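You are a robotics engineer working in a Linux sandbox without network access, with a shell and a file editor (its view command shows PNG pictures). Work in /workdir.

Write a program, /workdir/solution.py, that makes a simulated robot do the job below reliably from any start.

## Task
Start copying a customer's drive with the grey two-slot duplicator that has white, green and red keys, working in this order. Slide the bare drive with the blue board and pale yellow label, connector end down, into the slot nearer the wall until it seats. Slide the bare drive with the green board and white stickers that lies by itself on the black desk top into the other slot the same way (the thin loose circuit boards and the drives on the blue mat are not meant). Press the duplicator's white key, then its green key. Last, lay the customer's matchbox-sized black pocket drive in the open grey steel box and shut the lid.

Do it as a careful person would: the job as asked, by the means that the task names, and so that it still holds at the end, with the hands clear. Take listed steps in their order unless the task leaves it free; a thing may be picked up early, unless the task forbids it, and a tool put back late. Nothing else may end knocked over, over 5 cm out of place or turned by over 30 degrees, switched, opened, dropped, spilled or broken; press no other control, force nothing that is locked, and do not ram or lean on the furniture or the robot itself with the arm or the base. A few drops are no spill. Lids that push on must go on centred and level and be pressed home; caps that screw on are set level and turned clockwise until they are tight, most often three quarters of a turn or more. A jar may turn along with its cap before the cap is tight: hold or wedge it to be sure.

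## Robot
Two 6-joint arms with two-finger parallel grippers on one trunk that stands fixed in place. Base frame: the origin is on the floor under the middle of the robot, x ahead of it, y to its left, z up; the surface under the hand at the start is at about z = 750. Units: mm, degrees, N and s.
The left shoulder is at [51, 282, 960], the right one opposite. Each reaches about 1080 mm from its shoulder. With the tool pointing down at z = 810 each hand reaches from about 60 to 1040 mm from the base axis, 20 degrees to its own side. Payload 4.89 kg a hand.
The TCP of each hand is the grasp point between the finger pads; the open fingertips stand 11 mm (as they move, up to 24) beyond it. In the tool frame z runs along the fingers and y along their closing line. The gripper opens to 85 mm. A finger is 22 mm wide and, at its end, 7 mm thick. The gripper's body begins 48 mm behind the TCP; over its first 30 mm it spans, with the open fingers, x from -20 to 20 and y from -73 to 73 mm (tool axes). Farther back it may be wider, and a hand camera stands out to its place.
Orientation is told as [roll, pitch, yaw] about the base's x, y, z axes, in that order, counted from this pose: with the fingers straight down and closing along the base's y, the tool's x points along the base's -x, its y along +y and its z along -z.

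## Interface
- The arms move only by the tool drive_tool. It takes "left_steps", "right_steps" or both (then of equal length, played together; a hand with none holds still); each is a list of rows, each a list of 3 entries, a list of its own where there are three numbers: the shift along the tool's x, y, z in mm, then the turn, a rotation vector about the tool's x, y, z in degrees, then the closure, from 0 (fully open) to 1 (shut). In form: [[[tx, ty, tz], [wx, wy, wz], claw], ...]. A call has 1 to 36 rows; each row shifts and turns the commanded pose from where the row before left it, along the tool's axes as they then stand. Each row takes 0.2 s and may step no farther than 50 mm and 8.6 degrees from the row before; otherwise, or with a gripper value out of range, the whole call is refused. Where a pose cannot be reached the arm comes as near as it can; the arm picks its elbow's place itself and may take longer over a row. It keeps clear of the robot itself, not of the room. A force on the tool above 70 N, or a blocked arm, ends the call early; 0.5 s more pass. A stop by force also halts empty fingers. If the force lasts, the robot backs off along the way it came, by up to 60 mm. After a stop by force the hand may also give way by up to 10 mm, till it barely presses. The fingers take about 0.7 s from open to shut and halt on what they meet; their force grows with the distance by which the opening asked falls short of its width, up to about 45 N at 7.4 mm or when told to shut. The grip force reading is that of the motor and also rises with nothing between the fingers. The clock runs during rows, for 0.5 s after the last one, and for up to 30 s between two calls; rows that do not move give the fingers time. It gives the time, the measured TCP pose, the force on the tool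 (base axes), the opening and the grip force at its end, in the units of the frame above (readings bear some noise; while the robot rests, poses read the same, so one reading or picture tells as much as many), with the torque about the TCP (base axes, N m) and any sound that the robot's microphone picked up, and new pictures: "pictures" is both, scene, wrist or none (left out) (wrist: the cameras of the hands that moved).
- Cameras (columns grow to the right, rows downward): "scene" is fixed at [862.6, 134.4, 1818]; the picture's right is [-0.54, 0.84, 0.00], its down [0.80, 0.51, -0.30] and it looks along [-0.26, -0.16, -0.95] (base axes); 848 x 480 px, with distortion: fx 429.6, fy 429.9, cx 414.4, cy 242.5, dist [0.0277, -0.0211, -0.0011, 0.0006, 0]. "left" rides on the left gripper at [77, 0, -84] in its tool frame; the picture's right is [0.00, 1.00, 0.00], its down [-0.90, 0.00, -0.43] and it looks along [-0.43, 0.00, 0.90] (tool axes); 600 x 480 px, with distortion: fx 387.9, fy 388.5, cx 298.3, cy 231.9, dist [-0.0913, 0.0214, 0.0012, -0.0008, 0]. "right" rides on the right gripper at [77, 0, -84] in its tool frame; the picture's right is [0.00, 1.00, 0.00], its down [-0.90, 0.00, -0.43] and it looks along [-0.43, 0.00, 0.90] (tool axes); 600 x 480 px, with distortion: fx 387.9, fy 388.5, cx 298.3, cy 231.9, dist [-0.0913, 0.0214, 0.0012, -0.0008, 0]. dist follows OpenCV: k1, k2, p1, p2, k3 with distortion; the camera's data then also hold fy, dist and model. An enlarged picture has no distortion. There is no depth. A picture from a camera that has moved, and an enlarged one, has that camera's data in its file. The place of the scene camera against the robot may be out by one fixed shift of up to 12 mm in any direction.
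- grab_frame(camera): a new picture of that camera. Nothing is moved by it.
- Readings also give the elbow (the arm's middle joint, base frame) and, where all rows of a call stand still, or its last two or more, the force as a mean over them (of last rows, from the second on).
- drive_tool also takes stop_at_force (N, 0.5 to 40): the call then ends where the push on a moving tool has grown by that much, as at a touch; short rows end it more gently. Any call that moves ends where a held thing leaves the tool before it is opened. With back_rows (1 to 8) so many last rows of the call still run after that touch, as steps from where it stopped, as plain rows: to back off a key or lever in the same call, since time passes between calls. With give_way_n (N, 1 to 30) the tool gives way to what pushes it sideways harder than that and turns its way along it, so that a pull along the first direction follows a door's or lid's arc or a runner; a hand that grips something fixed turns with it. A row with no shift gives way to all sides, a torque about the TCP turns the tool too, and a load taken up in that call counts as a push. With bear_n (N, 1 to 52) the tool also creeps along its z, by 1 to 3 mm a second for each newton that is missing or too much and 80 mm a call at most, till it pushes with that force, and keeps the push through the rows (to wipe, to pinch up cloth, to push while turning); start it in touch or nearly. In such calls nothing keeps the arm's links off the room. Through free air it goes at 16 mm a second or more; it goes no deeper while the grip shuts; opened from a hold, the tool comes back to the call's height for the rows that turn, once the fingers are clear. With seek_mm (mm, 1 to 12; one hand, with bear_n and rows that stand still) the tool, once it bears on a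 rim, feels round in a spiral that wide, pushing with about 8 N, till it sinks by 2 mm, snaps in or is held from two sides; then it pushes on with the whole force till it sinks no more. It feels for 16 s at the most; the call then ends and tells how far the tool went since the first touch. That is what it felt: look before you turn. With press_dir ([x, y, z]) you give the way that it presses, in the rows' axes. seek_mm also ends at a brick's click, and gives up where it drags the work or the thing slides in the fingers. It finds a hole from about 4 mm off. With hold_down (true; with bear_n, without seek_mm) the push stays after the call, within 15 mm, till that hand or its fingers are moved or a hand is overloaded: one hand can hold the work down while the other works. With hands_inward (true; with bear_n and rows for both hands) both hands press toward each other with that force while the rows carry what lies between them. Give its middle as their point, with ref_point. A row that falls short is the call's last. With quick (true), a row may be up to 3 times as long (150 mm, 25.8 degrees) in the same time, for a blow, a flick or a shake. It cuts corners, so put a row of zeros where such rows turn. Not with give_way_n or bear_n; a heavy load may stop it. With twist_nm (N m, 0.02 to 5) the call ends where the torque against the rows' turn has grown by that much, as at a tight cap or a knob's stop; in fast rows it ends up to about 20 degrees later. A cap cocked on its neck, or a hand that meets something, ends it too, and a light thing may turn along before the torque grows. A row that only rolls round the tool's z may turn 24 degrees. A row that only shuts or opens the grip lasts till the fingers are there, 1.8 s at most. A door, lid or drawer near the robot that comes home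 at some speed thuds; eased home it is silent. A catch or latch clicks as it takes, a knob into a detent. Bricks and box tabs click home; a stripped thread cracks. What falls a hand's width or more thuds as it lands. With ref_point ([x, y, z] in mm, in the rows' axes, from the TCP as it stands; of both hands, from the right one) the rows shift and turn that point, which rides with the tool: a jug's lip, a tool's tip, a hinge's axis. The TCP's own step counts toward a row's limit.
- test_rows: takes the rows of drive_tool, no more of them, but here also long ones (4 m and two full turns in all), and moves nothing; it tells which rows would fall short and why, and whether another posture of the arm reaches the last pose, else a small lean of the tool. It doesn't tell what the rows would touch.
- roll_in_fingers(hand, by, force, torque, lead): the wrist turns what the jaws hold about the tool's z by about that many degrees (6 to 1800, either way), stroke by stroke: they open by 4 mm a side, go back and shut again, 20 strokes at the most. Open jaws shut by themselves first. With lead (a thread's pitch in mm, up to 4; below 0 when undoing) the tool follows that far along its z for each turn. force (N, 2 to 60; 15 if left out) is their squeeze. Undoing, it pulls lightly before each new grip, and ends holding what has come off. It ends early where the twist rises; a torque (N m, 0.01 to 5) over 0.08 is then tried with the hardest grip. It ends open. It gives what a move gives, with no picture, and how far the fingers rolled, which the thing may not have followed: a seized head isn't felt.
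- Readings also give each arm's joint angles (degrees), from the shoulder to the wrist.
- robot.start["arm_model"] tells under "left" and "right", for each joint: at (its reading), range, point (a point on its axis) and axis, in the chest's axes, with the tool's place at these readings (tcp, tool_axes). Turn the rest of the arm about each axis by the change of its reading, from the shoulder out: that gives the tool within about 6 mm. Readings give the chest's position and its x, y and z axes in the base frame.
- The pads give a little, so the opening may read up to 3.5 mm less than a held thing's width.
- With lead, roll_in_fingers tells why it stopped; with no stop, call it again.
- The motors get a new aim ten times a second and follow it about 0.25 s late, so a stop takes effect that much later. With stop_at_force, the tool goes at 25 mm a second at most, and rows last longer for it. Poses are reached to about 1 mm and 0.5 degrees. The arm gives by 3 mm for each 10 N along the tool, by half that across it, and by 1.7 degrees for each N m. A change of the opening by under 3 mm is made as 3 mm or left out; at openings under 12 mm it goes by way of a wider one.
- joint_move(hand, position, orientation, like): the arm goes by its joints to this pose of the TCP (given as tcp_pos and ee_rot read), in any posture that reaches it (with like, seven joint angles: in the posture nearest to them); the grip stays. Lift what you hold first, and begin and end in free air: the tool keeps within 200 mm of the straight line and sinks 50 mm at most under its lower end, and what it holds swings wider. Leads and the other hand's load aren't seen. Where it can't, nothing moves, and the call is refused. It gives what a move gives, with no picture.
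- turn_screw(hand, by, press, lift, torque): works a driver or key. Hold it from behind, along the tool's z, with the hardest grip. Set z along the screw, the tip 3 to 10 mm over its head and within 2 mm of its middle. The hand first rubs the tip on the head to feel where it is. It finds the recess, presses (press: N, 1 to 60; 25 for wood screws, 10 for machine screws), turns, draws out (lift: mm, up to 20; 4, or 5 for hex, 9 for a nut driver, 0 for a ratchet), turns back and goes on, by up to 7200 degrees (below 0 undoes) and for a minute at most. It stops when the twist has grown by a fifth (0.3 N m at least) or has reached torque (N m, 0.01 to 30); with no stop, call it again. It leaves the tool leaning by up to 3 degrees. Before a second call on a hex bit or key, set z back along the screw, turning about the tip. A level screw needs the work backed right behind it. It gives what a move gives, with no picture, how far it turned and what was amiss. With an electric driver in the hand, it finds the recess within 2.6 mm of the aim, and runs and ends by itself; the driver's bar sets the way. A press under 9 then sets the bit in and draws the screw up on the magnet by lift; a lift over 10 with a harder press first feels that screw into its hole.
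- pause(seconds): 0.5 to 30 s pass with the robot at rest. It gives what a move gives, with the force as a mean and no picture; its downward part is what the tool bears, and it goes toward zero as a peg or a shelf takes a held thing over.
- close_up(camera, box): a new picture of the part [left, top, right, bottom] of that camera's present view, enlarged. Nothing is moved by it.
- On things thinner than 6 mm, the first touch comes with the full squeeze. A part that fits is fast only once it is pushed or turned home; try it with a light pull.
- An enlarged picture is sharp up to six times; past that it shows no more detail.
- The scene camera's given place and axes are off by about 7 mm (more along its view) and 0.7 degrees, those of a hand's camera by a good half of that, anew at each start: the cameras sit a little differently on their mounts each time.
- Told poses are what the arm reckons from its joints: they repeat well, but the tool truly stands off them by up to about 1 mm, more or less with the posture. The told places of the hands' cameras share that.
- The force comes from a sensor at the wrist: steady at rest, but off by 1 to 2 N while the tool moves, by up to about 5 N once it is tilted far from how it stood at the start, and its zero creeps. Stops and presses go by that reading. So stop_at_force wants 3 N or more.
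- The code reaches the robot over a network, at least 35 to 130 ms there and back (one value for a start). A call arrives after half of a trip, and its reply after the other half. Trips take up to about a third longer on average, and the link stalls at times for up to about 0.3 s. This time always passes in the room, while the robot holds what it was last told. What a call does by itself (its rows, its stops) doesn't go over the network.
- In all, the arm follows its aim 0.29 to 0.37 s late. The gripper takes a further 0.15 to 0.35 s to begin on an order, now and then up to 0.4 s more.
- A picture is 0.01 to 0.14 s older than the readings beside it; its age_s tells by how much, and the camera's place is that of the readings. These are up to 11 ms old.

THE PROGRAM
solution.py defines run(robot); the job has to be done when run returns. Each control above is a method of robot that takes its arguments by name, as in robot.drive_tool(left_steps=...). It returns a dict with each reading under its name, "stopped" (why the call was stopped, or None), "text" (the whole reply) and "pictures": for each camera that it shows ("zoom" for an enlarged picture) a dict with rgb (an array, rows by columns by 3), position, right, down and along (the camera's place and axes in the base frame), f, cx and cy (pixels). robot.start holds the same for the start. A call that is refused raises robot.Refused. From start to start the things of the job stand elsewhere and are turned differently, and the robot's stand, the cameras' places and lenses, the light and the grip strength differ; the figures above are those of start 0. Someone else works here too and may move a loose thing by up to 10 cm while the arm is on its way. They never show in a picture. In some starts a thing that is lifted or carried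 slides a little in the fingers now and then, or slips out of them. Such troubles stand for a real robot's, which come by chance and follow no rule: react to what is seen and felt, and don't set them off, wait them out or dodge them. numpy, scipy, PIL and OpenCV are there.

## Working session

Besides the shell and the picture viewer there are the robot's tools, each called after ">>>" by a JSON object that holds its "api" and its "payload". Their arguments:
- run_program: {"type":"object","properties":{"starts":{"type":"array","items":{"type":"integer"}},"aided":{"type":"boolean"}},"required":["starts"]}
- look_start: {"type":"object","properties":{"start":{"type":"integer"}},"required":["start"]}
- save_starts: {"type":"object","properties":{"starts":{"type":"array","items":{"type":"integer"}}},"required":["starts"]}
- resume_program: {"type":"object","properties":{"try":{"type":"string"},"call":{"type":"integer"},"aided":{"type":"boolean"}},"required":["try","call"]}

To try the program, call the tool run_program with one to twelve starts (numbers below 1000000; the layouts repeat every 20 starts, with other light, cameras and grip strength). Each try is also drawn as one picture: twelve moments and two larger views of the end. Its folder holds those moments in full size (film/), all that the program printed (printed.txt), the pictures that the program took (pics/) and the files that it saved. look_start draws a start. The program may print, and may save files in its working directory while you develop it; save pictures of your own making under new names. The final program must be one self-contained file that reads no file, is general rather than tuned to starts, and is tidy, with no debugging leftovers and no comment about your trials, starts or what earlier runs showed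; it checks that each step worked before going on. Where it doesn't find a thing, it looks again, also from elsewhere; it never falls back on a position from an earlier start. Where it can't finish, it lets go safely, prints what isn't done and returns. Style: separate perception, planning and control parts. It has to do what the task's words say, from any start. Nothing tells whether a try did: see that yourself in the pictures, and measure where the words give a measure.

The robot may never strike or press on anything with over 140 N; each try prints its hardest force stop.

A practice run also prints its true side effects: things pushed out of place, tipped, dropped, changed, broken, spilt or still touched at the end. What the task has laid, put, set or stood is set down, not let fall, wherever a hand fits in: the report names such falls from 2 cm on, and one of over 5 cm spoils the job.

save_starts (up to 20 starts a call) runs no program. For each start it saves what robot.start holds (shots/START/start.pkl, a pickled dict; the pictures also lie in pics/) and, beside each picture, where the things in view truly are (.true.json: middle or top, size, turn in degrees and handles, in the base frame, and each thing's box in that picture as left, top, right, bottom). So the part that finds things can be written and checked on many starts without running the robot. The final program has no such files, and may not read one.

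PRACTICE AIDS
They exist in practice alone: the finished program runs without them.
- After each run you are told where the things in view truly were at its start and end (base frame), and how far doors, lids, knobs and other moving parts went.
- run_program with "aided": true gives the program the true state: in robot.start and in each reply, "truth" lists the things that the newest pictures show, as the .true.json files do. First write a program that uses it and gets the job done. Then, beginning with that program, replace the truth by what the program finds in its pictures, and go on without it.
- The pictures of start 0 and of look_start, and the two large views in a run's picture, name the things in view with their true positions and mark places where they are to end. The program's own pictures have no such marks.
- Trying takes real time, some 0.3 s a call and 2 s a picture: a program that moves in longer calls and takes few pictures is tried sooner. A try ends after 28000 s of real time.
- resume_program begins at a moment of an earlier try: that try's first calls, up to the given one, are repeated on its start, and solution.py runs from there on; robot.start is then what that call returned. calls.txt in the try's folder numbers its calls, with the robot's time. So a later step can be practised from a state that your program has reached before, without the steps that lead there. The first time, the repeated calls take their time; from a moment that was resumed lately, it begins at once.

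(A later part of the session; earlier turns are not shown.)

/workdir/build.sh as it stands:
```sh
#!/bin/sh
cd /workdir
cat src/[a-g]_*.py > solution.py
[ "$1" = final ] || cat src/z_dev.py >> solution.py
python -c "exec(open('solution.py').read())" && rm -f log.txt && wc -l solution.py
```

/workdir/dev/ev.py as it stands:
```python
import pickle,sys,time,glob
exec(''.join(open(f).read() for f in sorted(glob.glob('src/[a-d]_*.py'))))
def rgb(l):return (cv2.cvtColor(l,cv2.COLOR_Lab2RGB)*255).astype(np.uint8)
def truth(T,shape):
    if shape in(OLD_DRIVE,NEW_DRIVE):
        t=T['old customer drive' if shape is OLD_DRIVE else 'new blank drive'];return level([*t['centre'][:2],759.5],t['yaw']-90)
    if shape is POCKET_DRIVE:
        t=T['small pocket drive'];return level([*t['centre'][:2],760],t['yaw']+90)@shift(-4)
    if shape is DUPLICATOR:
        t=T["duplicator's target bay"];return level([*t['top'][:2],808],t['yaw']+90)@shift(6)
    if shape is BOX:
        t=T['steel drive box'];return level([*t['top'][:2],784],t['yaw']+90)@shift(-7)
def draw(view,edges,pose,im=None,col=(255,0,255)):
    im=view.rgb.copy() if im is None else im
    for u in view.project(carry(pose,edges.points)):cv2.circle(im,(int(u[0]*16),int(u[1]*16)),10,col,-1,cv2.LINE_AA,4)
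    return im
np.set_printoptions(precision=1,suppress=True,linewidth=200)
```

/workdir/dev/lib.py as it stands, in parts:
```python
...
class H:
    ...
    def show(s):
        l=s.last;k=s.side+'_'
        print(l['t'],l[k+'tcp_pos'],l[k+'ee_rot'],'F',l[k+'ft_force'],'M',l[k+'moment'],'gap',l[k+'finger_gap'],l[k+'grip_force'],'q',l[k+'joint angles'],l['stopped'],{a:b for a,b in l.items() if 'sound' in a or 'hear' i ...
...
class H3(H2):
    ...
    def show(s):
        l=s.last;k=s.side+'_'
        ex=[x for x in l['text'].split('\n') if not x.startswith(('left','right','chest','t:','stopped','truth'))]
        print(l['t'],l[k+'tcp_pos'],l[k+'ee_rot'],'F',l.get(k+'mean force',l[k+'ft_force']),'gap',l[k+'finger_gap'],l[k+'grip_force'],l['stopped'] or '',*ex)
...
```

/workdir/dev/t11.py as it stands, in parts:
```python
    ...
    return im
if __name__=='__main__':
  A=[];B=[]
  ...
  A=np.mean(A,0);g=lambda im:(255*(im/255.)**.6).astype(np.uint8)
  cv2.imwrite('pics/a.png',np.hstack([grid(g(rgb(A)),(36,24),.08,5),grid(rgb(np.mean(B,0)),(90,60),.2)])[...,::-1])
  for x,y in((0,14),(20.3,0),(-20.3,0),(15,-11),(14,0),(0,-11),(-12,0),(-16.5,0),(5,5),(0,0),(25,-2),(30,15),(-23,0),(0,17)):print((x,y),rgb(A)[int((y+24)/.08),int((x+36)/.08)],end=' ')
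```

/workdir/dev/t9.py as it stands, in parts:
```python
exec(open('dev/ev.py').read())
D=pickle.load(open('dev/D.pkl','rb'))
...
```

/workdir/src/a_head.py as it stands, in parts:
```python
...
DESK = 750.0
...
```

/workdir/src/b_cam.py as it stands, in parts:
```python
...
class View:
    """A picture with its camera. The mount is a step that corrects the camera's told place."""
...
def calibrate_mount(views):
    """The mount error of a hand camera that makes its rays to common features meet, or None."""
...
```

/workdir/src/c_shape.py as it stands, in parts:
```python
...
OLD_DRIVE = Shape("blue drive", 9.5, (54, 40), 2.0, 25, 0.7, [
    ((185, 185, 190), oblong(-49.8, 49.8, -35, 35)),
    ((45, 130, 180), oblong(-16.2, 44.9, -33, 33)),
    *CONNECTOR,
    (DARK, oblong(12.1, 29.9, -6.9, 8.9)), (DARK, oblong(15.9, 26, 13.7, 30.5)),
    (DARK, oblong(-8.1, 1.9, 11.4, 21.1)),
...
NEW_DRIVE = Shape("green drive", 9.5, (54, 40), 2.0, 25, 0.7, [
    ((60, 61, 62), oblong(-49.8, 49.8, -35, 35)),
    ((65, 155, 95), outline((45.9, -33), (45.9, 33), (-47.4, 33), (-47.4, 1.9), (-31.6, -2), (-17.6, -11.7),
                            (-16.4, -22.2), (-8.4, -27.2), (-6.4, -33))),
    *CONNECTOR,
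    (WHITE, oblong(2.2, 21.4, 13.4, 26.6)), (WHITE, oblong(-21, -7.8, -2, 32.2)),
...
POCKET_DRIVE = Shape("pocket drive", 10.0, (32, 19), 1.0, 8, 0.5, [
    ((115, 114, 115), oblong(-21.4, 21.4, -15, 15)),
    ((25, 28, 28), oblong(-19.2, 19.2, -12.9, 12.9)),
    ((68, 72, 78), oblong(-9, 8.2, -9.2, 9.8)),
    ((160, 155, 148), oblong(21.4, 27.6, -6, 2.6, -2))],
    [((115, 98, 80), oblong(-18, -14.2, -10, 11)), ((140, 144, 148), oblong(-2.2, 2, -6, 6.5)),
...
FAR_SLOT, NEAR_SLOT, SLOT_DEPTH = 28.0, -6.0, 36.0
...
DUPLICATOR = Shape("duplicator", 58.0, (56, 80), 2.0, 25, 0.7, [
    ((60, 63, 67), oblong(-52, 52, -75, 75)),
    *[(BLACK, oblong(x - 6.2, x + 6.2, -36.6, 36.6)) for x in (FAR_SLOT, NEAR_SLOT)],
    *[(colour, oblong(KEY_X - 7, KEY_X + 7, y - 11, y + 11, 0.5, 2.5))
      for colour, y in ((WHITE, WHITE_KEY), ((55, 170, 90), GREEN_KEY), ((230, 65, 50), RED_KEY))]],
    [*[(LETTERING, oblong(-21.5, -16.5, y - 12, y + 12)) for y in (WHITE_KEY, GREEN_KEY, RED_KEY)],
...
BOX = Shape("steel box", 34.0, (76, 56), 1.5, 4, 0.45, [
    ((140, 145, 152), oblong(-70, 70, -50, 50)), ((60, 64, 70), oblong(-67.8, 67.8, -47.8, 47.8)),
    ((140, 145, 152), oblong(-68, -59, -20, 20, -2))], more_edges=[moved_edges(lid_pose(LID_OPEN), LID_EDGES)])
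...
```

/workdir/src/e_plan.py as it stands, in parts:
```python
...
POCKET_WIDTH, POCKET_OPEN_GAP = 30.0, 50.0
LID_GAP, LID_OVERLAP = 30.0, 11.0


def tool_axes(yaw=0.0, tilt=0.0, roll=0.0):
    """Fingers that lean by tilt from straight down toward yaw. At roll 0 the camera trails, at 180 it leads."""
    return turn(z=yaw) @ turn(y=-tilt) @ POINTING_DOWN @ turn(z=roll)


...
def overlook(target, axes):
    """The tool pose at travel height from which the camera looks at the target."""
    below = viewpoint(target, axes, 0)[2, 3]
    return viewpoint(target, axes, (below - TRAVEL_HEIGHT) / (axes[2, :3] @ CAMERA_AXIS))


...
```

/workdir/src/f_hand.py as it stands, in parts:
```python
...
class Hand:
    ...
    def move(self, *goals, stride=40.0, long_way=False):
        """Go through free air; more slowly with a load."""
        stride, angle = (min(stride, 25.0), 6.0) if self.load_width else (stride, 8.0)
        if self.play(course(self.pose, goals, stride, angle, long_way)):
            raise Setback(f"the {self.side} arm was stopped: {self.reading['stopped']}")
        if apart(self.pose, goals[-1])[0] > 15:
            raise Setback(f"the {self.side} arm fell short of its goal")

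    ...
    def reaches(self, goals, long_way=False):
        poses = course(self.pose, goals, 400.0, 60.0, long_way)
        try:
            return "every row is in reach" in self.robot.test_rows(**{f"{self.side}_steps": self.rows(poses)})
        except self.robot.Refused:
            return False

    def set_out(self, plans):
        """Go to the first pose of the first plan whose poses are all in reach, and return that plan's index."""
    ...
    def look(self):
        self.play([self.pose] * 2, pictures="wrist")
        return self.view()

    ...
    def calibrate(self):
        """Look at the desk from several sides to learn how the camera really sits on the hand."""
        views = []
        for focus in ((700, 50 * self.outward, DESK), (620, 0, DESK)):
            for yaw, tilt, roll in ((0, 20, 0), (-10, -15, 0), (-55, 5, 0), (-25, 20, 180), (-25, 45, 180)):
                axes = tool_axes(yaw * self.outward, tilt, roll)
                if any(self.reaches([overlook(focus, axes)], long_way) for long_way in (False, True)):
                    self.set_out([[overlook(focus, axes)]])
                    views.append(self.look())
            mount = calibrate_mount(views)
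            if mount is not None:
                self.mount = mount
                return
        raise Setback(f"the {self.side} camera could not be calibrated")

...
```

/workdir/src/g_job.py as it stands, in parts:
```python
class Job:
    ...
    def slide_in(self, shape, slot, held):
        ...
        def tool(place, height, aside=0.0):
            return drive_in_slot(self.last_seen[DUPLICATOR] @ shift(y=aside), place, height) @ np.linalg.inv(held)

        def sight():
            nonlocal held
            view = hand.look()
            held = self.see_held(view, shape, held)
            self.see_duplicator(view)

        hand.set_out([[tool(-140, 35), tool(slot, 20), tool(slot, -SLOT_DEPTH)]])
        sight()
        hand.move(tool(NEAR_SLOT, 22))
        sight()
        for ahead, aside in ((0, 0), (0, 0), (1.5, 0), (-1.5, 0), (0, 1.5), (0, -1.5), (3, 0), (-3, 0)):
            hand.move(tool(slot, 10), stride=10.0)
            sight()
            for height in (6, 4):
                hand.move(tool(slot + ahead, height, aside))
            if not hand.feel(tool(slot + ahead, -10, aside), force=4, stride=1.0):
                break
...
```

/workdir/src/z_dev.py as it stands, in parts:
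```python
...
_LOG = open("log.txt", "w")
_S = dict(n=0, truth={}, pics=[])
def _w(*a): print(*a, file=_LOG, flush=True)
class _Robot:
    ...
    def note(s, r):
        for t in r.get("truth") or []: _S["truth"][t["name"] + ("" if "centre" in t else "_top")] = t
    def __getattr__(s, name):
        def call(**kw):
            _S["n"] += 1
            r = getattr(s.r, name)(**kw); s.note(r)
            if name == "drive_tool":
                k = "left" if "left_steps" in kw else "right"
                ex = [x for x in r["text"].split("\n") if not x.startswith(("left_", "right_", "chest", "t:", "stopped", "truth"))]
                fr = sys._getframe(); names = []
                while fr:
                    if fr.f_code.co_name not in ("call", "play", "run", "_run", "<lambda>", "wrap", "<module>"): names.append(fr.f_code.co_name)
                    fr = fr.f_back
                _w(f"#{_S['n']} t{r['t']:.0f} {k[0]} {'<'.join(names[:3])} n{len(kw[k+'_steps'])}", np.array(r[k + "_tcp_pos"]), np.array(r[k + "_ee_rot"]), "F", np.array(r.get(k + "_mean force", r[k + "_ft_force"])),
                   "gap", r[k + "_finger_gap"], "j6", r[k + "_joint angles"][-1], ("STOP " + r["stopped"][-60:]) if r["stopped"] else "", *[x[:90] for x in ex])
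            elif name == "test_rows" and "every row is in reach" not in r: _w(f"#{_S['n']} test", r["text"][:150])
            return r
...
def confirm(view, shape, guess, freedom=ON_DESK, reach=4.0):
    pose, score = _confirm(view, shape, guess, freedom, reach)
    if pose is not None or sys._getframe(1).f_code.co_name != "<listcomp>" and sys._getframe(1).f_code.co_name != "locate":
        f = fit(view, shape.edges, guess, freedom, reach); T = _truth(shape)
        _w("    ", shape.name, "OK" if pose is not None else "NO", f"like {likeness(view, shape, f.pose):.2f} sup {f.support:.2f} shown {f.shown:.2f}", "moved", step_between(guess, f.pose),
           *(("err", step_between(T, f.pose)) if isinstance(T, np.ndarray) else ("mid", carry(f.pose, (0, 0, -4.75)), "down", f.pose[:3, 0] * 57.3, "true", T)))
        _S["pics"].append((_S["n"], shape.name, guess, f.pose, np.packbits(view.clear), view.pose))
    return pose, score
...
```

```bash
cd /workdir; head -90 runs/011_start20/log.txt | cut -c1-200
cat > dev/show.py <<'E'
# show.py run n1 n2 ... : pictures of these calls with the fitted edges
exec(open('dev/ev.py').read())
import json,os
from PIL import Image
def load(run,n):
    fs=sorted(glob.glob(f'{run}/pics/{n:03d}_*.png'))
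    p=json.load(open(fs[0][:-4]+'.json'));p['rgb']=np.array(Image.open(fs[0]).convert('RGB'));return p
def view_of(run,n,pose=None,clear=None):
    v=View(load(run,n))
    if pose is not None:v.pose=pose
    if clear is not None:v.clear=np.unpackbits(clear).reshape(v.clear.shape)
    return v
SH={s.name:s for s in(OLD_DRIVE,NEW_DRIVE,POCKET_DRIVE,DUPLICATOR,BOX)}
if __name__=='__main__':
    run=glob.glob('runs/'+sys.argv[1]+'*')[0];F=pickle.load(open(run+'/fits.pkl','rb'));ims=[]
    for n in map(int,sys.argv[2:]):
        im=load(run,n)['rgb'].copy()
        for m,name,g,p,c,vp in F:
            if m==n:
                v=view_of(run,n,vp,c);im=draw(v,SH[name].edges,p,im)
                im[(v.clear-cv2.erode(v.clear,np.ones((3,3))))>0]=255,255,0
        cv2.putText(im,str(n),(5,20),0,.7,(255,255,0),2);ims.append(cv2.resize(im,(600,480)) if im.shape[1]!=600 else im)
    c=min(3,len(ims));ims+=[ims[0]*0]*(-len(ims)%c)
    cv2.imwrite('pics/a.png',np.vstack([np.hstack(ims[i:i+c]) for i in range(0,len(ims),c)])[...,::-1])
E
ls runs/011_start20/pics/*.png | head -20 | xargs -n1 basename | tr '\n' ' '
```

```text
#2 t3 r move<set_out<park n7 [ 420.4 -420.  1121.3] [0. 0. 0.] F [ 0.2  0.3 -0.1] gap 85.2 j6 -21.8  right joints allow a turn about the tool's z of: [190.0, -150.0]
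#4 t6 l move<set_out<park n8 [ 419.7  419.7 1120. ] [-0.2 -0.2  0. ] F [ 0.1 -0.1 -0.2] gap 85.2 j6 -22.0  left joints allow a turn about the tool's z of: [150.0, -190.0]
     duplicator OK like 0.88 sup 0.87 shown 1.00 moved [ 1.4  1.4  4.6  0.  -0.   0. ] err [-2.6 -0.6  4.6  0.  -0.   0. ]
     blue drive OK like 0.90 sup 0.98 shown 1.00 moved [ 2.1 -0.3 14.1  0.   0.1  0. ] err [-2.9 -1.3 14.1  0.   0.1  0. ]
     green drive OK like 0.93 sup 0.78 shown 1.00 moved [1.8 0.3 8.7 0.  0.1 0.1] err [-5.2 -0.7  8.7  0.   0.1  0.1]
     steel box OK like 0.62 sup 0.96 shown 1.00 moved [ 0.   4.5  7.3 -0.   0.   0.1] err [  3.2 -10.6   7.3  -0.    0.    0.2]
     steel box OK like 0.50 sup 0.74 shown 1.00 moved [ 1.5 -4.5  7.2 -0.   0.   0.1] err [   3.2  -10.6    7.2    0.1    0.1 -179.8]
#10 t44 l move<set_out<calibrate n10 [493.2  50.3 998.7] [  0.2 -19.6   0.2] F [1.1 1.3 0. ] gap 85.2 j6 30.0  left joints allow a turn about the tool's z of: [200.0, -140.0]
#11 t44 l look<calibrate<prepare n1 [493.6  50.6 998.9] [  0.  -19.6   0.2] F [ 0.7  1.1 -0.2] gap 85.2 j6 29.9  left joints allow a turn about the tool's z of: [200.0, -140.0]
#14 t46 l move<set_out<calibrate n5 [ 687.5   51.7 1000.6] [  0.1  14.8 -10.2] F [ 0.2 -0.6 -0.5] gap 85.2 j6 8.5  left joints allow a turn about the tool's z of: [180.0, -160.0]
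#15 t47 l look<calibrate<prepare n1 [688.   51.2 999.9] [  0.1  14.8 -10.2] F [ 0.6 -0.4 -0. ] gap 85.2 j6 8.6  left joints allow a turn about the tool's z of: [180.0, -160.0]
#18 t50 l move<set_out<calibrate n7 [ 637.3  139.  1000.5] [  0.2  -5.  -54.8] F [ 0.4  0.2 -0.4] gap 85.2 j6 -42.0  left joints allow a turn about the tool's z of: [130.0, -210.0]
#19 t51 l look<calibrate<prepare n1 [ 637.2  138.8 1000.3] [  0.2  -4.9 -54.7] F [ 0.6  0.2 -0.2] gap 85.2 j6 -41.9  left joints allow a turn about the tool's z of: [130.0, -210.0]
#20 test left hand would fall short: row 3 (row 3: joint 6 at its end (1 is at the shoulder); short by 6.0 mm and 11.0 degrees; another posture of the arm reac
#22 test left hand would fall short: row 3 (row 3: joint 6 at its end (1 is at the shoulder); short by 6.0 mm and 11.0 degrees; another posture of the arm reac
#24 t57 l move<set_out<calibrate n27 [ 691.6   54.1 1000.1] [  0.2  19.9 154.8] F [ 0.2  2.  -0.5] gap 85.2 j6 173.9  left joints allow a turn about the tool's z of: [350.0, 0.0]
#25 t58 l look<calibrate<prepare n1 [ 691.4   54.1 1000. ] [  0.1  19.8 154.8] F [ 0.1  1.4 -0.4] gap 85.2 j6 173.9  left joints allow a turn about the tool's z of: [350.0, 0.0]
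#28 t60 l move<set_out<calibrate n4 [587.  103.1 999.8] [ -0.3  45.2 154.6] F [ 0.5  1.3 -0.3] gap 85.2 j6 173.2  left joints allow a turn about the tool's z of: [340.0, 0.0]
#29 t61 l look<calibrate<prepare n1 [587.1 102.8 999.8] [ -0.3  45.1 154.5] F [ 0.6  1.3 -0.2] gap 85.2 j6 173.2  left joints allow a turn about the tool's z of: [340.0, 0.0]
     calibrate_mount -> [ 1.2 -1.  -0.2  0.1  0.4 -0.2]
#31 t67 l move<set_out<inspect_duplicator n21 [933.9  50.6 999. ] [ -0.4 -27.9   0.6] F [ 0.5  0.9 -0.8] gap 85.2 j6 15.4  left joints allow a turn about the tool's z of: [190.0, -160.0]
#32 t68 l move<inspect_duplicator<load_drive n3 [932.9  49.7 906.8] [  0.2 -28.1  -0.2] F [ 0.5  0.8 -0.4] gap 85.2 j6 14.9  left joints allow a turn about the tool's z of: [190.0, -160.0]
#33 t69 l look<inspect_duplicator<load_drive n1 [933.1  49.9 906.4] [  0.2 -28.   -0.2] F [ 0.4  0.9 -0.2] gap 85.2 j6 14.9  left joints allow a turn about the tool's z of: [190.0, -160.0]
     duplicator OK like 0.84 sup 0.69 shown 1.00 moved [ 5.5 -0.1 -2.   0.   0.1  0.3] err [ 3.  -0.7 -2.   0.   0.1  0.3]
#35 t71 l move<rise<survey n3 [ 932.4   49.9 1000.3] [  0.2 -28.   -0.2] F [ 0.7  0.2 -0.4] gap 85.2 j6 14.9  left joints allow a turn about the tool's z of: [190.0, -160.0]
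#37 t72 l move<set_out<survey n5 [ 747.1   48.5 1000. ] [ 0.1 -3.8 -0.2] F [ 0.8  0.1 -0.6] gap 85.2 j6 18.7  left joints allow a turn about the tool's z of: [190.0, -150.0]
#38 t73 l look<survey<find n1 [747.3  48.5 999.7] [ 0.1 -3.6 -0.2] F [ 0.9 -0.  -0.4] gap 85.2 j6 18.7  left joints allow a turn about the tool's z of: [190.0, -150.0]
     blue drive OK like 0.91 sup 0.82 shown 1.00 moved [-0.6  1.2 -0.5  0.  -0.   0.2] err [-0.4 -1.  -0.5  0.  -0.   0.2]
#40 t80 l move<set_out<take_drive n23 [841.6  49.3 999.3] [   0.1   35.  -179.4] F [ 0.2  1.3 -0.4] gap 85.2 j6 -163.3  left joints allow a turn about the tool's z of: [10.0, -330.0]
#41 t82 l open_to<take_drive<load_drive n3 [841.6  49.2 999.3] [   0.2   35.  -179.4] F [ 0.1  1.5 -0.4] gap 81.2 j6 -163.2  left joints allow a turn about the tool's z of: [10.0, -330.0]
#42 t83 l move<close_in<take_drive n4 [841.1  48.9 877.1] [   0.2   35.  -179.9] F [ 0.1  1.5 -0.2] gap 81.2 j6 -163.7  left joints allow a turn about the tool's z of: [10.0, -330.0]
#43 t84 l look<close_in<take_drive n1 [841.2  49.  877. ] [   0.2   34.9 -179.9] F [ 0.1  1.6 -0.4] gap 81.2 j6 -163.7  left joints allow a turn about the tool's z of: [10.0, -330.0]
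     blue drive OK like 0.88 sup 0.97 shown 1.00 moved [ 0.5  0.5 -3.  -0.  -0.  -0. ] err [ 0.1 -0.6 -3.  -0.  -0.   0.2]
#44 t86 l move<close_in<take_drive n2 [841.7  50.2 801.3] [   0.2   34.9 -179.9] F [1.2 1.5 0.1] gap 81.2 j6 -163.7  left joints allow a turn about the tool's z of: [10.0, -330.0]
#45 t86 l look<close_in<take_drive n1 [841.7  50.2 801.7] [   0.2   34.9 -179.9] F [ 0.3  1.3 -0. ] gap 81.2 j6 -163.7  left joints allow a turn about the tool's z of: [10.0, -330.0]
     blue drive OK like 0.74 sup 0.94 shown 1.00 moved [ 0.4  0.4 -0.4  0.  -0.   0. ] err [ 0.5 -0.2 -3.4  0.  -0.   0.2]
#46 t88 l feel<touch_down<pick n6 [841.6  49.5 775.1] [  -0.4   34.9 -179.7] F [0.6 1.3 0.2] gap 81.2 j6 -163.3  left joints allow a turn about the tool's z of: [10.0, -330.0]
#47 t92 l feel<touch_down<pick n19 [842.5  49.2 766.8] [  -0.1   34.9 -179.6] F [0.2 1.7 1. ] gap 81.2 j6 -163.3 STOP ose now lies on the row's line, as far along as the tool got left joints allow a t
#48 t93 l move<pick<take_drive n1 [840.1  49.9 772.2] [ -0.2  35.4 179.9] F [-0.1  0.8 -0.6] gap 81.2 j6 -163.9  left joints allow a turn about the tool's z of: [10.0, -330.0]
#49 t94 l move<pick<take_drive n1 [839.8  49.7 771.2] [ -0.1  34.9 179.9] F [ 0.6  1.4 -0.3] gap 81.2 j6 -163.8  left joints allow a turn about the tool's z of: [10.0, -330.0]
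#50 t96 l grip<pick<take_drive n5 [839.7  49.7 771.2] [ -0.1  34.9 179.9] F [ 0.4  1.4 -0.2] gap 69.6 j6 -163.8  left joints allow a turn about the tool's z of: [10.0, -330.0]
#51 t97 l move<take_drive<load_drive n3 [839.9  49.8 790.5] [ -0.1  34.9 179.9] F [ 0.1  1.2 -2. ] gap 69.6 j6 -163.8  left joints allow a turn about the tool's z of: [10.0, -330.0]
#52 t99 l move<take_drive<load_drive n3 [839.6  49.7 850.7] [ -0.1  34.9 179.9] F [ 0.6  1.3 -1.4] gap 69.6 j6 -163.8  left joints allow a turn about the tool's z of: [10.0, -330.0]
#53 test left hand would fall short: row 1, 2, 3, 4, 5, 6 (row 1: joint 6 at its end (1 is at the shoulder); short by 11.0 mm and 33.0 degrees; another posture
#55 t106 l move<set_out<slide_in n31 [866.7  49.5 901.8] [ -0.2 -55.    0.4] F [ 0.6  1.7 -1.4] gap 69.6 j6 12.4  left joints allow a turn about the tool's z of: [180.0, -160.0]
#56 t107 l look<sight<slide_in n1 [866.8  49.6 901.8] [ -0.1 -55.    0.3] F [ 0.5  1.5 -1.4] gap 69.6 j6 12.3  left joints allow a turn about the tool's z of: [180.0, -160.0]
     blue drive OK like 0.79 sup 0.83 shown 0.96 moved [-1.1  0.3 -3.2 -0.  -6.3 -0. ] mid [887.4  49.3 891.9] down [ -0.4  -0.3 -57.3] true ([883.0, 50.0, 891.0], -90.0, 90)
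     duplicator NO like 0.00 sup 0.95 shown 0.11 moved [ 0.1  0.2  1.5 -0.   0.   0.1] err [ 3.  -0.6 -0.5 -0.   0.   0.4]
PRINT Setback while trying to seat the blue drive in the far slot: the duplicator is no longer where it was
#58 t109 l move<rise<put_back n4 [ 866.1   49.6 1000.2] [ -0.1 -54.9   0.3] F [ 0.2  2.  -1. ] gap 69.6 j6 12.4  left joints allow a turn about the tool's z of: [180.0, -160.0]
#59 test left hand would fall short: row 4, 5 (row 4: joint 6 at its end (1 is at the shoulder); short by 3.0 mm and 21.0 degrees; another posture of the arm r
#61 t116 l move<set_out<put_back n31 [840.3  49.2 999.4] [  -0.3   35.1 -179.9] F [ 0.8  1.1 -0.9] gap 69.6 j6 -163.5  left joints allow a turn about the tool's z of: [10.0, -330.0]
#62 t118 l move<put_back<recover n8 [840.2  49.6 822. ] [ -0.2  35.1 179.7] F [ 0.1  0.6 -0.7] gap 69.6 j6 -164.0  left joints allow a turn about the tool's z of: [10.0, -340.0]
#63 t124 l feel<put_back<recover n28 [837.8  49.4 771.2] [ -0.1  34.9 179.8] F [1.1 0.8 0.9] gap 69.6 j6 -163.8 STOP ose now lies on the row's line, as far along as the tool got left joints allow a tu
#64 t126 l open_to<let_go<put_back n3 [837.8  49.5 771.2] [ -0.1  34.9 179.8] F [0.5 1.3 0.6] gap 84.0 j6 -163.8  left joints allow a turn about the tool's z of: [10.0, -330.0]
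#65 t128 l move<let_go<put_back n5 [811.9  49.6 807.5] [  0.   34.6 179.9] F [ 1.1  1.3 -0.6] gap 84.0 j6 -163.2  left joints allow a turn about the tool's z of: [10.0, -330.0]
#67 t130 l move<rise<recover n5 [ 812.2   49.7 1000.2] [  0.   34.5 179.9] F [ 0.5  1.4 -0.8] gap 84.0 j6 -163.2  left joints allow a turn about the tool's z of: [10.0, -330.0]
#68 test left hand would fall short: row 1, 2, 3, 4 (row 1: joint 6 at its end (1 is at the shoulder); short by 33.0 mm and 48.0 degrees; another posture of th
#70 t135 l move<set_out<inspect_duplicator n23 [ 938.7   49.5 1001.1] [  0.1 -28.    0.4] F [ 0.5  1.3 -0.5] gap 84.0 j6 15.3  left joints allow a turn about the tool's z of: [190.0, -160.0]
#71 t137 l move<inspect_duplicator<load_drive n3 [938.8  48.7 904. ] [ -0.3 -28.1   0.5] F [0.7 1.  0.3] gap 84.0 j6 15.3  left joints allow a turn about the tool's z of: [190.0, -160.0]
#72 t138 l look<inspect_duplicator<load_drive n1 [938.8  48.7 904.2] [ -0.4 -28.    0.5] F [0.7 0.9 0.5] gap 84.0 j6 15.3  left joints allow a turn about the tool's z of: [190.0, -160.0]
     duplicator OK like 0.84 sup 0.69 shown 1.00 moved [ 0.1  0.  -0.2 -0.   0.1 -0.1] err [ 3.1 -0.7 -2.1 -0.   0.1  0.2]
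#74 t139 l move<rise<survey n3 [938.6  47.9 999.4] [ -0.4 -28.    0.5] F [ 0.3  0.6 -0.7] gap 84.0 j6 15.4  left joints allow a turn about the tool's z of: [190.0, -160.0]
#76 t141 l move<set_out<survey n5 [ 749.2   50.3 1000.3] [ 0.3 -4.1  0.1] F [ 0.7  0.7 -0.7] gap 84.0 j6 19.0  left joints allow a turn about the tool's z of: [190.0, -150.0]
#77 t142 l look<survey<find n1 [ 749.5   50.2 1000.1] [ 0.4 -3.9  0.1] F [ 0.8  0.6 -0.4] gap 84.0 j6 18.9  left joints allow a turn about the tool's z of: [190.0, -150.0]
     blue drive OK like 0.91 sup 0.79 shown 1.00 moved [ 0.6  0.2 -0.8  0.   0.   0. ] err [ 0.  -1.  -0.8  0.   0.   0. ]
#79 t148 l move<set_out<take_drive n23 [839.5  49.2 999.4] [   0.3   34.6 -179.7] F [-0.7  0.9 -0.5] gap 84.0 j6 -163.5  left joints allow a turn about the tool's z of: [10.0, -330.0]
#80 t150 l open_to<take_drive<load_drive n3 [839.4  49.1 999.3] [   0.3   35.1 -179.7] F [-0.6  1.  -0.5] gap 81.2 j6 -163.5  left joints allow a turn about the tool's z of: [10.0, -330.0]
#81 t151 l move<close_in<take_drive n4 [839.5  48.9 877.1] [ -0.4  35.  179.5] F [0.7 1.2 0. ] gap 81.2 j6 -164.1  left joints allow a turn about the tool's z of: [10.0, -330.0]
#82 t152 l look<close_in<take_drive n1 [839.5  49.  877.4] [ -0.3  35.  179.5] F [ 0.7  1.2 -0.1] gap 81.2 j6 -164.1  left joints allow a turn about the tool's z of: [10.0, -330.0]
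     blue drive OK like 0.88 sup 0.97 shown 1.00 moved [ 0.3  0.3 -2.9 -0.  -0.   0. ] err [ 0.4 -0.8 -2.9 -0.  -0.   0.1]
#83 t153 l move<close_in<take_drive n2 [840.   49.  801.6] [   0.3   34.8 -179.6] F [0.3 0.8 0.2] gap 81.2 j6 -163.4  left joints allow a turn about the tool's z of: [10.0, -330.0]
#84 t154 l look<close_in<take_drive n1 [839.9  49.1 801.3] [   0.2   34.8 -179.6] F [0.5 0.9 0.5] gap 81.2 j6 -163.4  left joints allow a turn about the tool's z of: [10.0, -330.0]
     blue drive OK like 0.74 sup 0.94 shown 1.00 moved [-0.  -0.1 -0.5 -0.  -0.  -0. ] err [ 0.3 -0.9 -3.4 -0.  -0.   0.1]
#85 t156 l feel<touch_down<pick n6 [839.8  48.8 775. ] [   0.2   34.8 -179.6] F [0.7 1.7 0.5] gap 81.2 j6 -163.4  left joints allow a turn about the tool's z of: [10.0, -330.0]
#86 t160 l feel<touch_down<pick n19 [840.6  48.6 766.4] [  0.  35. 180.] F [0.2 0.6 1.4] gap 81.2 j6 -163.7 STOP ose now lies on the row's line, as far along as the tool got left joints allow a turn a
#87 t160 l move<pick<take_drive n1 [837.8  49.7 772.5] [  0.   35.  179.9] F [ 1.   1.2 -0.9] gap 81.2 j6 -163.8  left joints allow a turn about the tool's z of: [10.0, -330.0]
#88 t161 l move<pick<take_drive n1 [837.9  48.3 770.6] [  0.   35.  179.9] F [ 1.1  1.4 -0.1] gap 81.2 j6 -163.7  left joints allow a turn about the tool's z of: [10.0, -330.0]
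#89 t164 l grip<pick<take_drive n5 [837.8  48.4 770.8] [ -0.1  35.1 179.9] F [ 1.1  1.  -0. ] gap 69.6 j6 -163.7  left joints allow a turn about the tool's z of: [10.0, -330.0]
#90 t165 l move<take_drive<load_drive n3 [837.   48.5 789.9] [ -0.1  35.  179.9] F [ 0.5  1.4 -1.7] gap 69.6 j6 -163.6  left joints allow a turn about the tool's z of: [10.0, -330.0]
#91 t166 l move<take_drive<load_drive n3 [837.4  48.4 850. ] [ -0.1  35.  179.9] F [ 0.6  1.1 -1. ] gap 69.6 j6 -163.7  left joints allow a turn about the tool's z of: [10.0, -330.0]
#92 test left hand would fall short: row 1, 2, 3, 4, 5, 6 (row 1: joint 6 at its end (1 is at the shoulder); short by 11.0 mm and 33.0 degrees; another posture
#94 t173 l move<set_out<slide_in n31 [866.9  49.8 901.5] [ -0.1 -54.9   0.2] F [ 0.   1.5 -1.4] gap 69.6 j6 12.3  left joints allow a turn about the tool's z of: [180.0, -160.0]
#95 t174 l look<sight<slide_in n1 [866.9  49.9 901.4] [  0.  -54.9   0.1] F [-0.1  1.6 -1. ] gap 69.6 j6 12.2  left joints allow a turn about the tool's z of: [180.0, -160.0]
     blue drive OK like 0.78 sup 0.82 shown 0.96 moved [-0.8 -0.5 -0.6  0.  -0.5  0.1] mid [887.5  49.7 891.6] down [ -0.5  -0.2 -57.3] true ([883.0, 50.0, 891.0], -90.0, 90)
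     duplicator NO like 0.00 sup 0.85 shown 0.10 moved [ 0.6  0.   1.4 -0.   0.   0.3] err [ 3.7 -0.6 -0.8 -0.   0.   0.5]
PRINT Setback while trying to seat the blue drive in the far slot: the duplicator is no longer where it was
#97 t176 l move<rise<put_back n4 [ 866.5   50.  1000.4] [  0.  -54.8   0.1] F [ 0.3  1.2 -1.5] gap 69.6 j6 12.2  left joints allow a turn about the tool's z of: [180.0, -160.0]
#98 test left hand would fall short: row 4, 5 (row 4: joint 6 at its end (1 is at the shoulder); short by 4.0 mm and 21.0 degrees; another posture of the arm r
#100 t183 l move<set_out<put_back n31 [838.2  47.5 999.6] [  -0.1   35.2 -179.9] F [ 1.4  1.4 -1. ] gap 69.6 j6 -163.5  left joints allow a turn about the tool's z of: [10.0, -330.0]
000_left.png 000_right.png 000_scene.png 006_zoom.png 007_zoom.png 009_zoom.png 015_left.png 020_left.png 024_left.png 031_left.png 035_left.png 040_left.png 046_left.png 052_left.png 055_left.png 069_left.png 088_left.png 093_left.png 100_left.png 102_left.png 
```

```bash
cd /workdir; python - <<'E'
s=open('src/z_dev.py').read()
s=s.replace('''            r = getattr(s.r, name)(**kw); s.note(r)
''','''            r = getattr(s.r, name)(**kw); s.note(r)
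            if r.get("pictures"): _S["p"] += 1
''').replace('dict(n=0,','dict(n=0, p=0,')
s=s.replace('''"stopped", "truth"))]''','''"stopped", "truth")) and "joints allow" not in x and "picture" not in x]''')
s=s.replace('''("STOP " + r["stopped"][-60:])''','''("STOP " + r["stopped"][:70])''')
s=s.replace('''                _w(f"#{_S['n']} t''','''                if names[0] != "look" or r["stopped"]: _w(f"#{_S['n']} t''')
s=s.replace('''_w("    ", shape.name,''','''_w("   ", f"p{_S['p']}", shape.name,''').replace('''append((_S["n"], shape''','''append((_S["p"], shape''')
s=s.replace('''r["text"][:150])''','''r["text"][28:110])''')
open('src/z_dev.py','w').write(s)
s=open('dev/show.py').read()
s=s.replace('''    fs=sorted(glob.glob(f'{run}/pics/{n:03d}_*.png'))
''','''    fs=[f for f in sorted(glob.glob(f'{run}/pics/*.png'),key=lambda f:int(os.path.basename(f).split('_')[0])) if not os.path.basename(f).startswith('000')][n-1:]
''')
open('dev/show.py','w').write(s)
E
python dev/show.py 011 9 11 12 13; head -30 runs/011_start20/calls.txt | cut -c1-100
```

```text
1 0.1 s test_rows
2 3.1 s drive_tool
3 3.2 s test_rows
4 5.6 s drive_tool
5 5.7 s close_up
6 20.6 s close_up
7 31.5 s close_up
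8 40.7 s test_rows
9 40.8 s test_rows
10 43.5 s drive_tool
11 44.4 s drive_tool
12 44.6 s test_rows
13 44.7 s test_rows
14 46.4 s drive_tool
15 47.3 s drive_tool
16 47.4 s test_rows
17 47.5 s test_rows
18 49.7 s drive_tool
19 50.6 s drive_tool
20 50.7 s test_rows
21 50.8 s test_rows
22 50.9 s test_rows
23 51.0 s test_rows
24 57.1 s drive_tool
25 58.1 s drive_tool
26 58.2 s test_rows
27 58.3 s test_rows
28 60.0 s drive_tool
29 60.9 s drive_tool
30 61.8 s test_rows
```

View /workdir/pics/a.png

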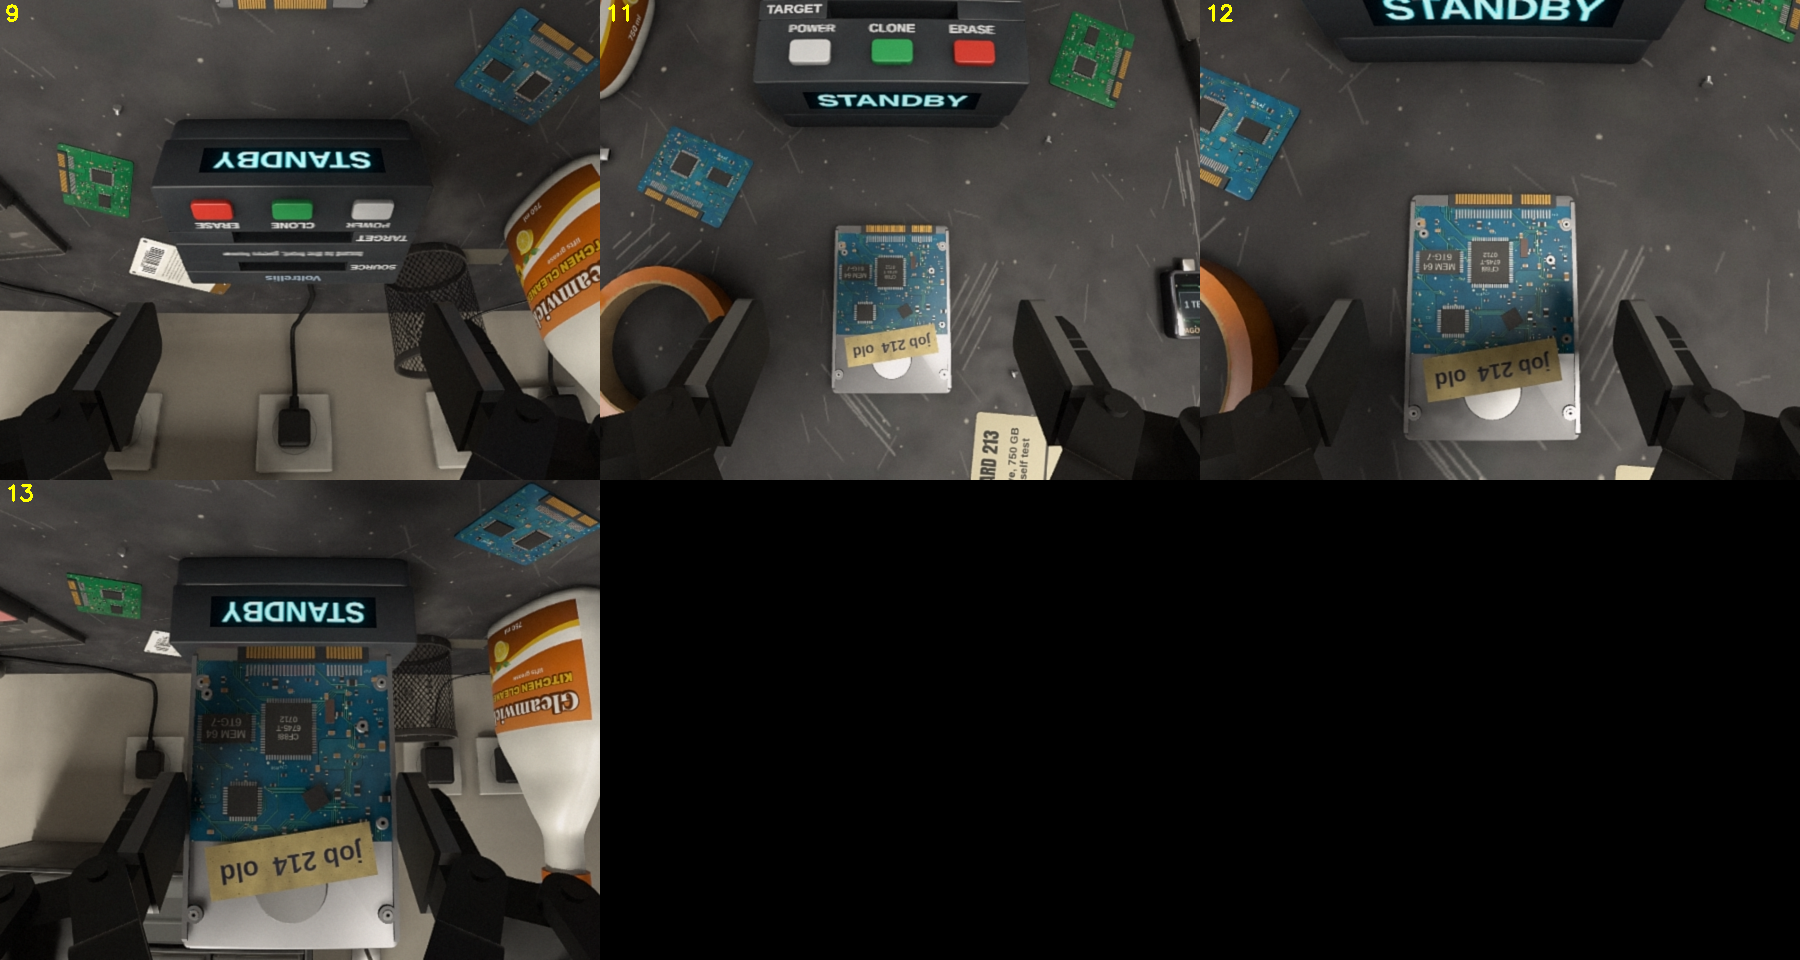

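```bash
cd /workdir; python - <<'E'
s=open('src/f_hand.py').read()
old=s[s.index('        views = []\n'):s.index('            mount = calibrate_mount(views)')]
s=s.replace(old,'''        views = []
        for back in (0, 70):
            for x, y, yaw, tilt, roll in CALIBRATION_LOOKS:
                post = overlook((x - back, y * self.outward, DESK), tool_axes(yaw * self.outward, tilt, roll))
                if self.reaches([post]) or self.reaches([post], long_way=True):
                    self.set_out([[post]])
                    views.append(self.look())
''')
open('src/f_hand.py','w').write(s)
s=open('src/e_plan.py').read()
s=s.replace('''LID_GAP, LID_OVERLAP = 30.0, 11.0
''','''LID_GAP, LID_OVERLAP = 30.0, 11.0

# Places on the desk (x, and y toward the hand's own side) with the yaw, tilt and roll to view them with.
CALIBRATION_LOOKS = ((600, 130, 0, 0, 0), (770, -20, 0, 0, 0), (820, 40, 0, 22, 0), (680, 0, -55, -12, 0),
                     (660, 100, 15, 22, 180), (790, 30, 15, 45, 180))
''')
open('src/e_plan.py','w').write(s)
s=open('src/g_job.py').read()
s=s.replace('''        hand.set_out([[tool(-140, 35), tool(slot, 20), tool(slot, -SLOT_DEPTH)]])
        sight()
''','''        hand.set_out([[tool(-160, 10), tool(-90, 70), tool(slot, 20), tool(slot, -SLOT_DEPTH)]])
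        hand.move(tool(-90, 70))
        sight()
''')
open('src/g_job.py','w').write(s)
E
./build.sh
```

```text
1123 solution.py
```

>>> {"api": "run_program", "payload": {"starts": [20], "aided": true}}

```text
start 20: the program ran to its end; ended at 234 s after 150 calls; force stops 0; side effects: none; picture: runs/012_start20/film.png
truly, at the start (base frame, mm): old customer drive middle [850.0, 50.0, 755.0], turned 90.0 degrees; duplicator's source bay top [1048.0, 50.0, 772.0], turned -90.0 degrees; new blank drive middle [690.0, 90.0, 755.0], turned 90.0 degrees; duplicator's target bay top [1014.0, 50.0, 772.0], turned -90.0 degrees; duplicator power key middle [985.0, 94.0, 809.0], slid to -0.0 (shut 0.0, open 2.0); duplicator clone key middle [985.0, 50.0, 809.0], slid to -0.0 (shut 0.0, open 2.0); small pocket drive middle [854.0, -140.0, 755.0], turned -90.0 degrees; steel drive box top [420.0, -107.0, 753.0], turned 176.0 degrees; steel box lid middle [414.0, -195.0, 854.0], turned to 110.0 degrees (shut 0.0, open 110.0); black rubber bumper middle [620.0, 180.0, 753.0], turned -60.0 degrees; black rubber bumper middle [632.0, 158.0, 753.0], turned 10.0 degrees; free grey cable end middle [677.0, 245.0, 753.0], turned 172.0 degrees; black adapter plug middle [545.0, 244.0, 754.0], turned -160.0 degrees; marker pen middle [525.0, 90.0, 759.0], turned -84.0 degrees; second grey cable end middle [712.0, 245.0, 753.0], turned -170.0 degrees; kitchen scale middle [625.0, -355.0, 759.0], turned -97.0 degrees
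truly, at the end (base frame, mm): old customer drive middle [1047.0, 50.0, 822.0], turned -90.0 degrees; new blank drive middle [1013.0, 49.0, 822.0], turned -90.0 degrees; duplicator power key middle [985.0, 94.0, 809.0], slid to -0.0 (shut 0.0, open 2.0); duplicator clone key middle [985.0, 50.0, 809.0], slid to -0.0 (shut 0.0, open 2.0); small pocket drive middle [854.0, -140.0, 755.0], turned -90.0 degrees; steel drive box top [420.0, -107.0, 753.0], turned 176.0 degrees; steel box lid middle [414.0, -195.0, 854.0], turned to 110.0 degrees (shut 0.0, open 110.0); duplicator erase key middle [985.0, 6.0, 809.0], slid to -0.0 (shut 0.0, open 2.0); drive duplicator middle [1020.0, 50.0, 779.0], turned -90.0 degrees; spray bottle middle [1040.0, 258.0, 885.0], turned -10.0 degrees; bottom left small parts cabinet drawer middle [1225.0, 15.0, 1009.0], slid to 0.0 (shut 0.0, open 125.0); loose blue drive board middle [935.0, 182.0, 751.0], turned -114.0 degrees; third left small parts cabinet drawer middle [1225.0, 15.0, 1082.0], slid to 0.0 (shut 0.0, open 125.0); pen pot middle [1140.0, 175.0, 799.0], turned -90.0 degrees; amber tape roll middle [825.0, 190.0, 759.0], turned -90.0 degrees; far silver cable end middle [951.0, 266.0, 754.0], turned 178.0 degrees
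truly, parts that move: duplicator power key slides from 0 (shut) to 2 (open) mm: -0 at the start, -0 to -0 on the way, -0 at the end; duplicator clone key slides from 0 (shut) to 2 (open) mm: -0 at the start, -0 to -0 on the way, -0 at the end; steel box lid turns from 0 (shut) to 110 (open) degrees: 110 at the start, 110 to 110 on the way, 110 at the end; kitchen scale tare button slides from 0 (shut) to 2 (open) mm: -0 at the start, -0 to -0 on the way, -0 at the end; mouse main button slides from 0 (shut) to 1 (open) mm: -0 at the start, -0 to -0 on the way, -0 at the end; mouse menu button slides from 0 (shut) to 1 (open) mm: -0 at the start, -0 to -0 on the way, -0 at the end; keyboard right arrow key slides from 0 (shut) to 3 (open) mm: -0 at the start, -0 to -0 on the way, -0 at the end; mouse wheel turns from 0 (shut) to 360 (open) degrees: 0 at the start, 0 to 0 on the way, 0 at the end
Setback while trying to press the white key: the duplicator is no longer where it was
Setback while trying to press the white key: the duplicator is no longer where it was
Setback while trying to press the white key: the duplicator is no longer where it was
not done press the white key
```

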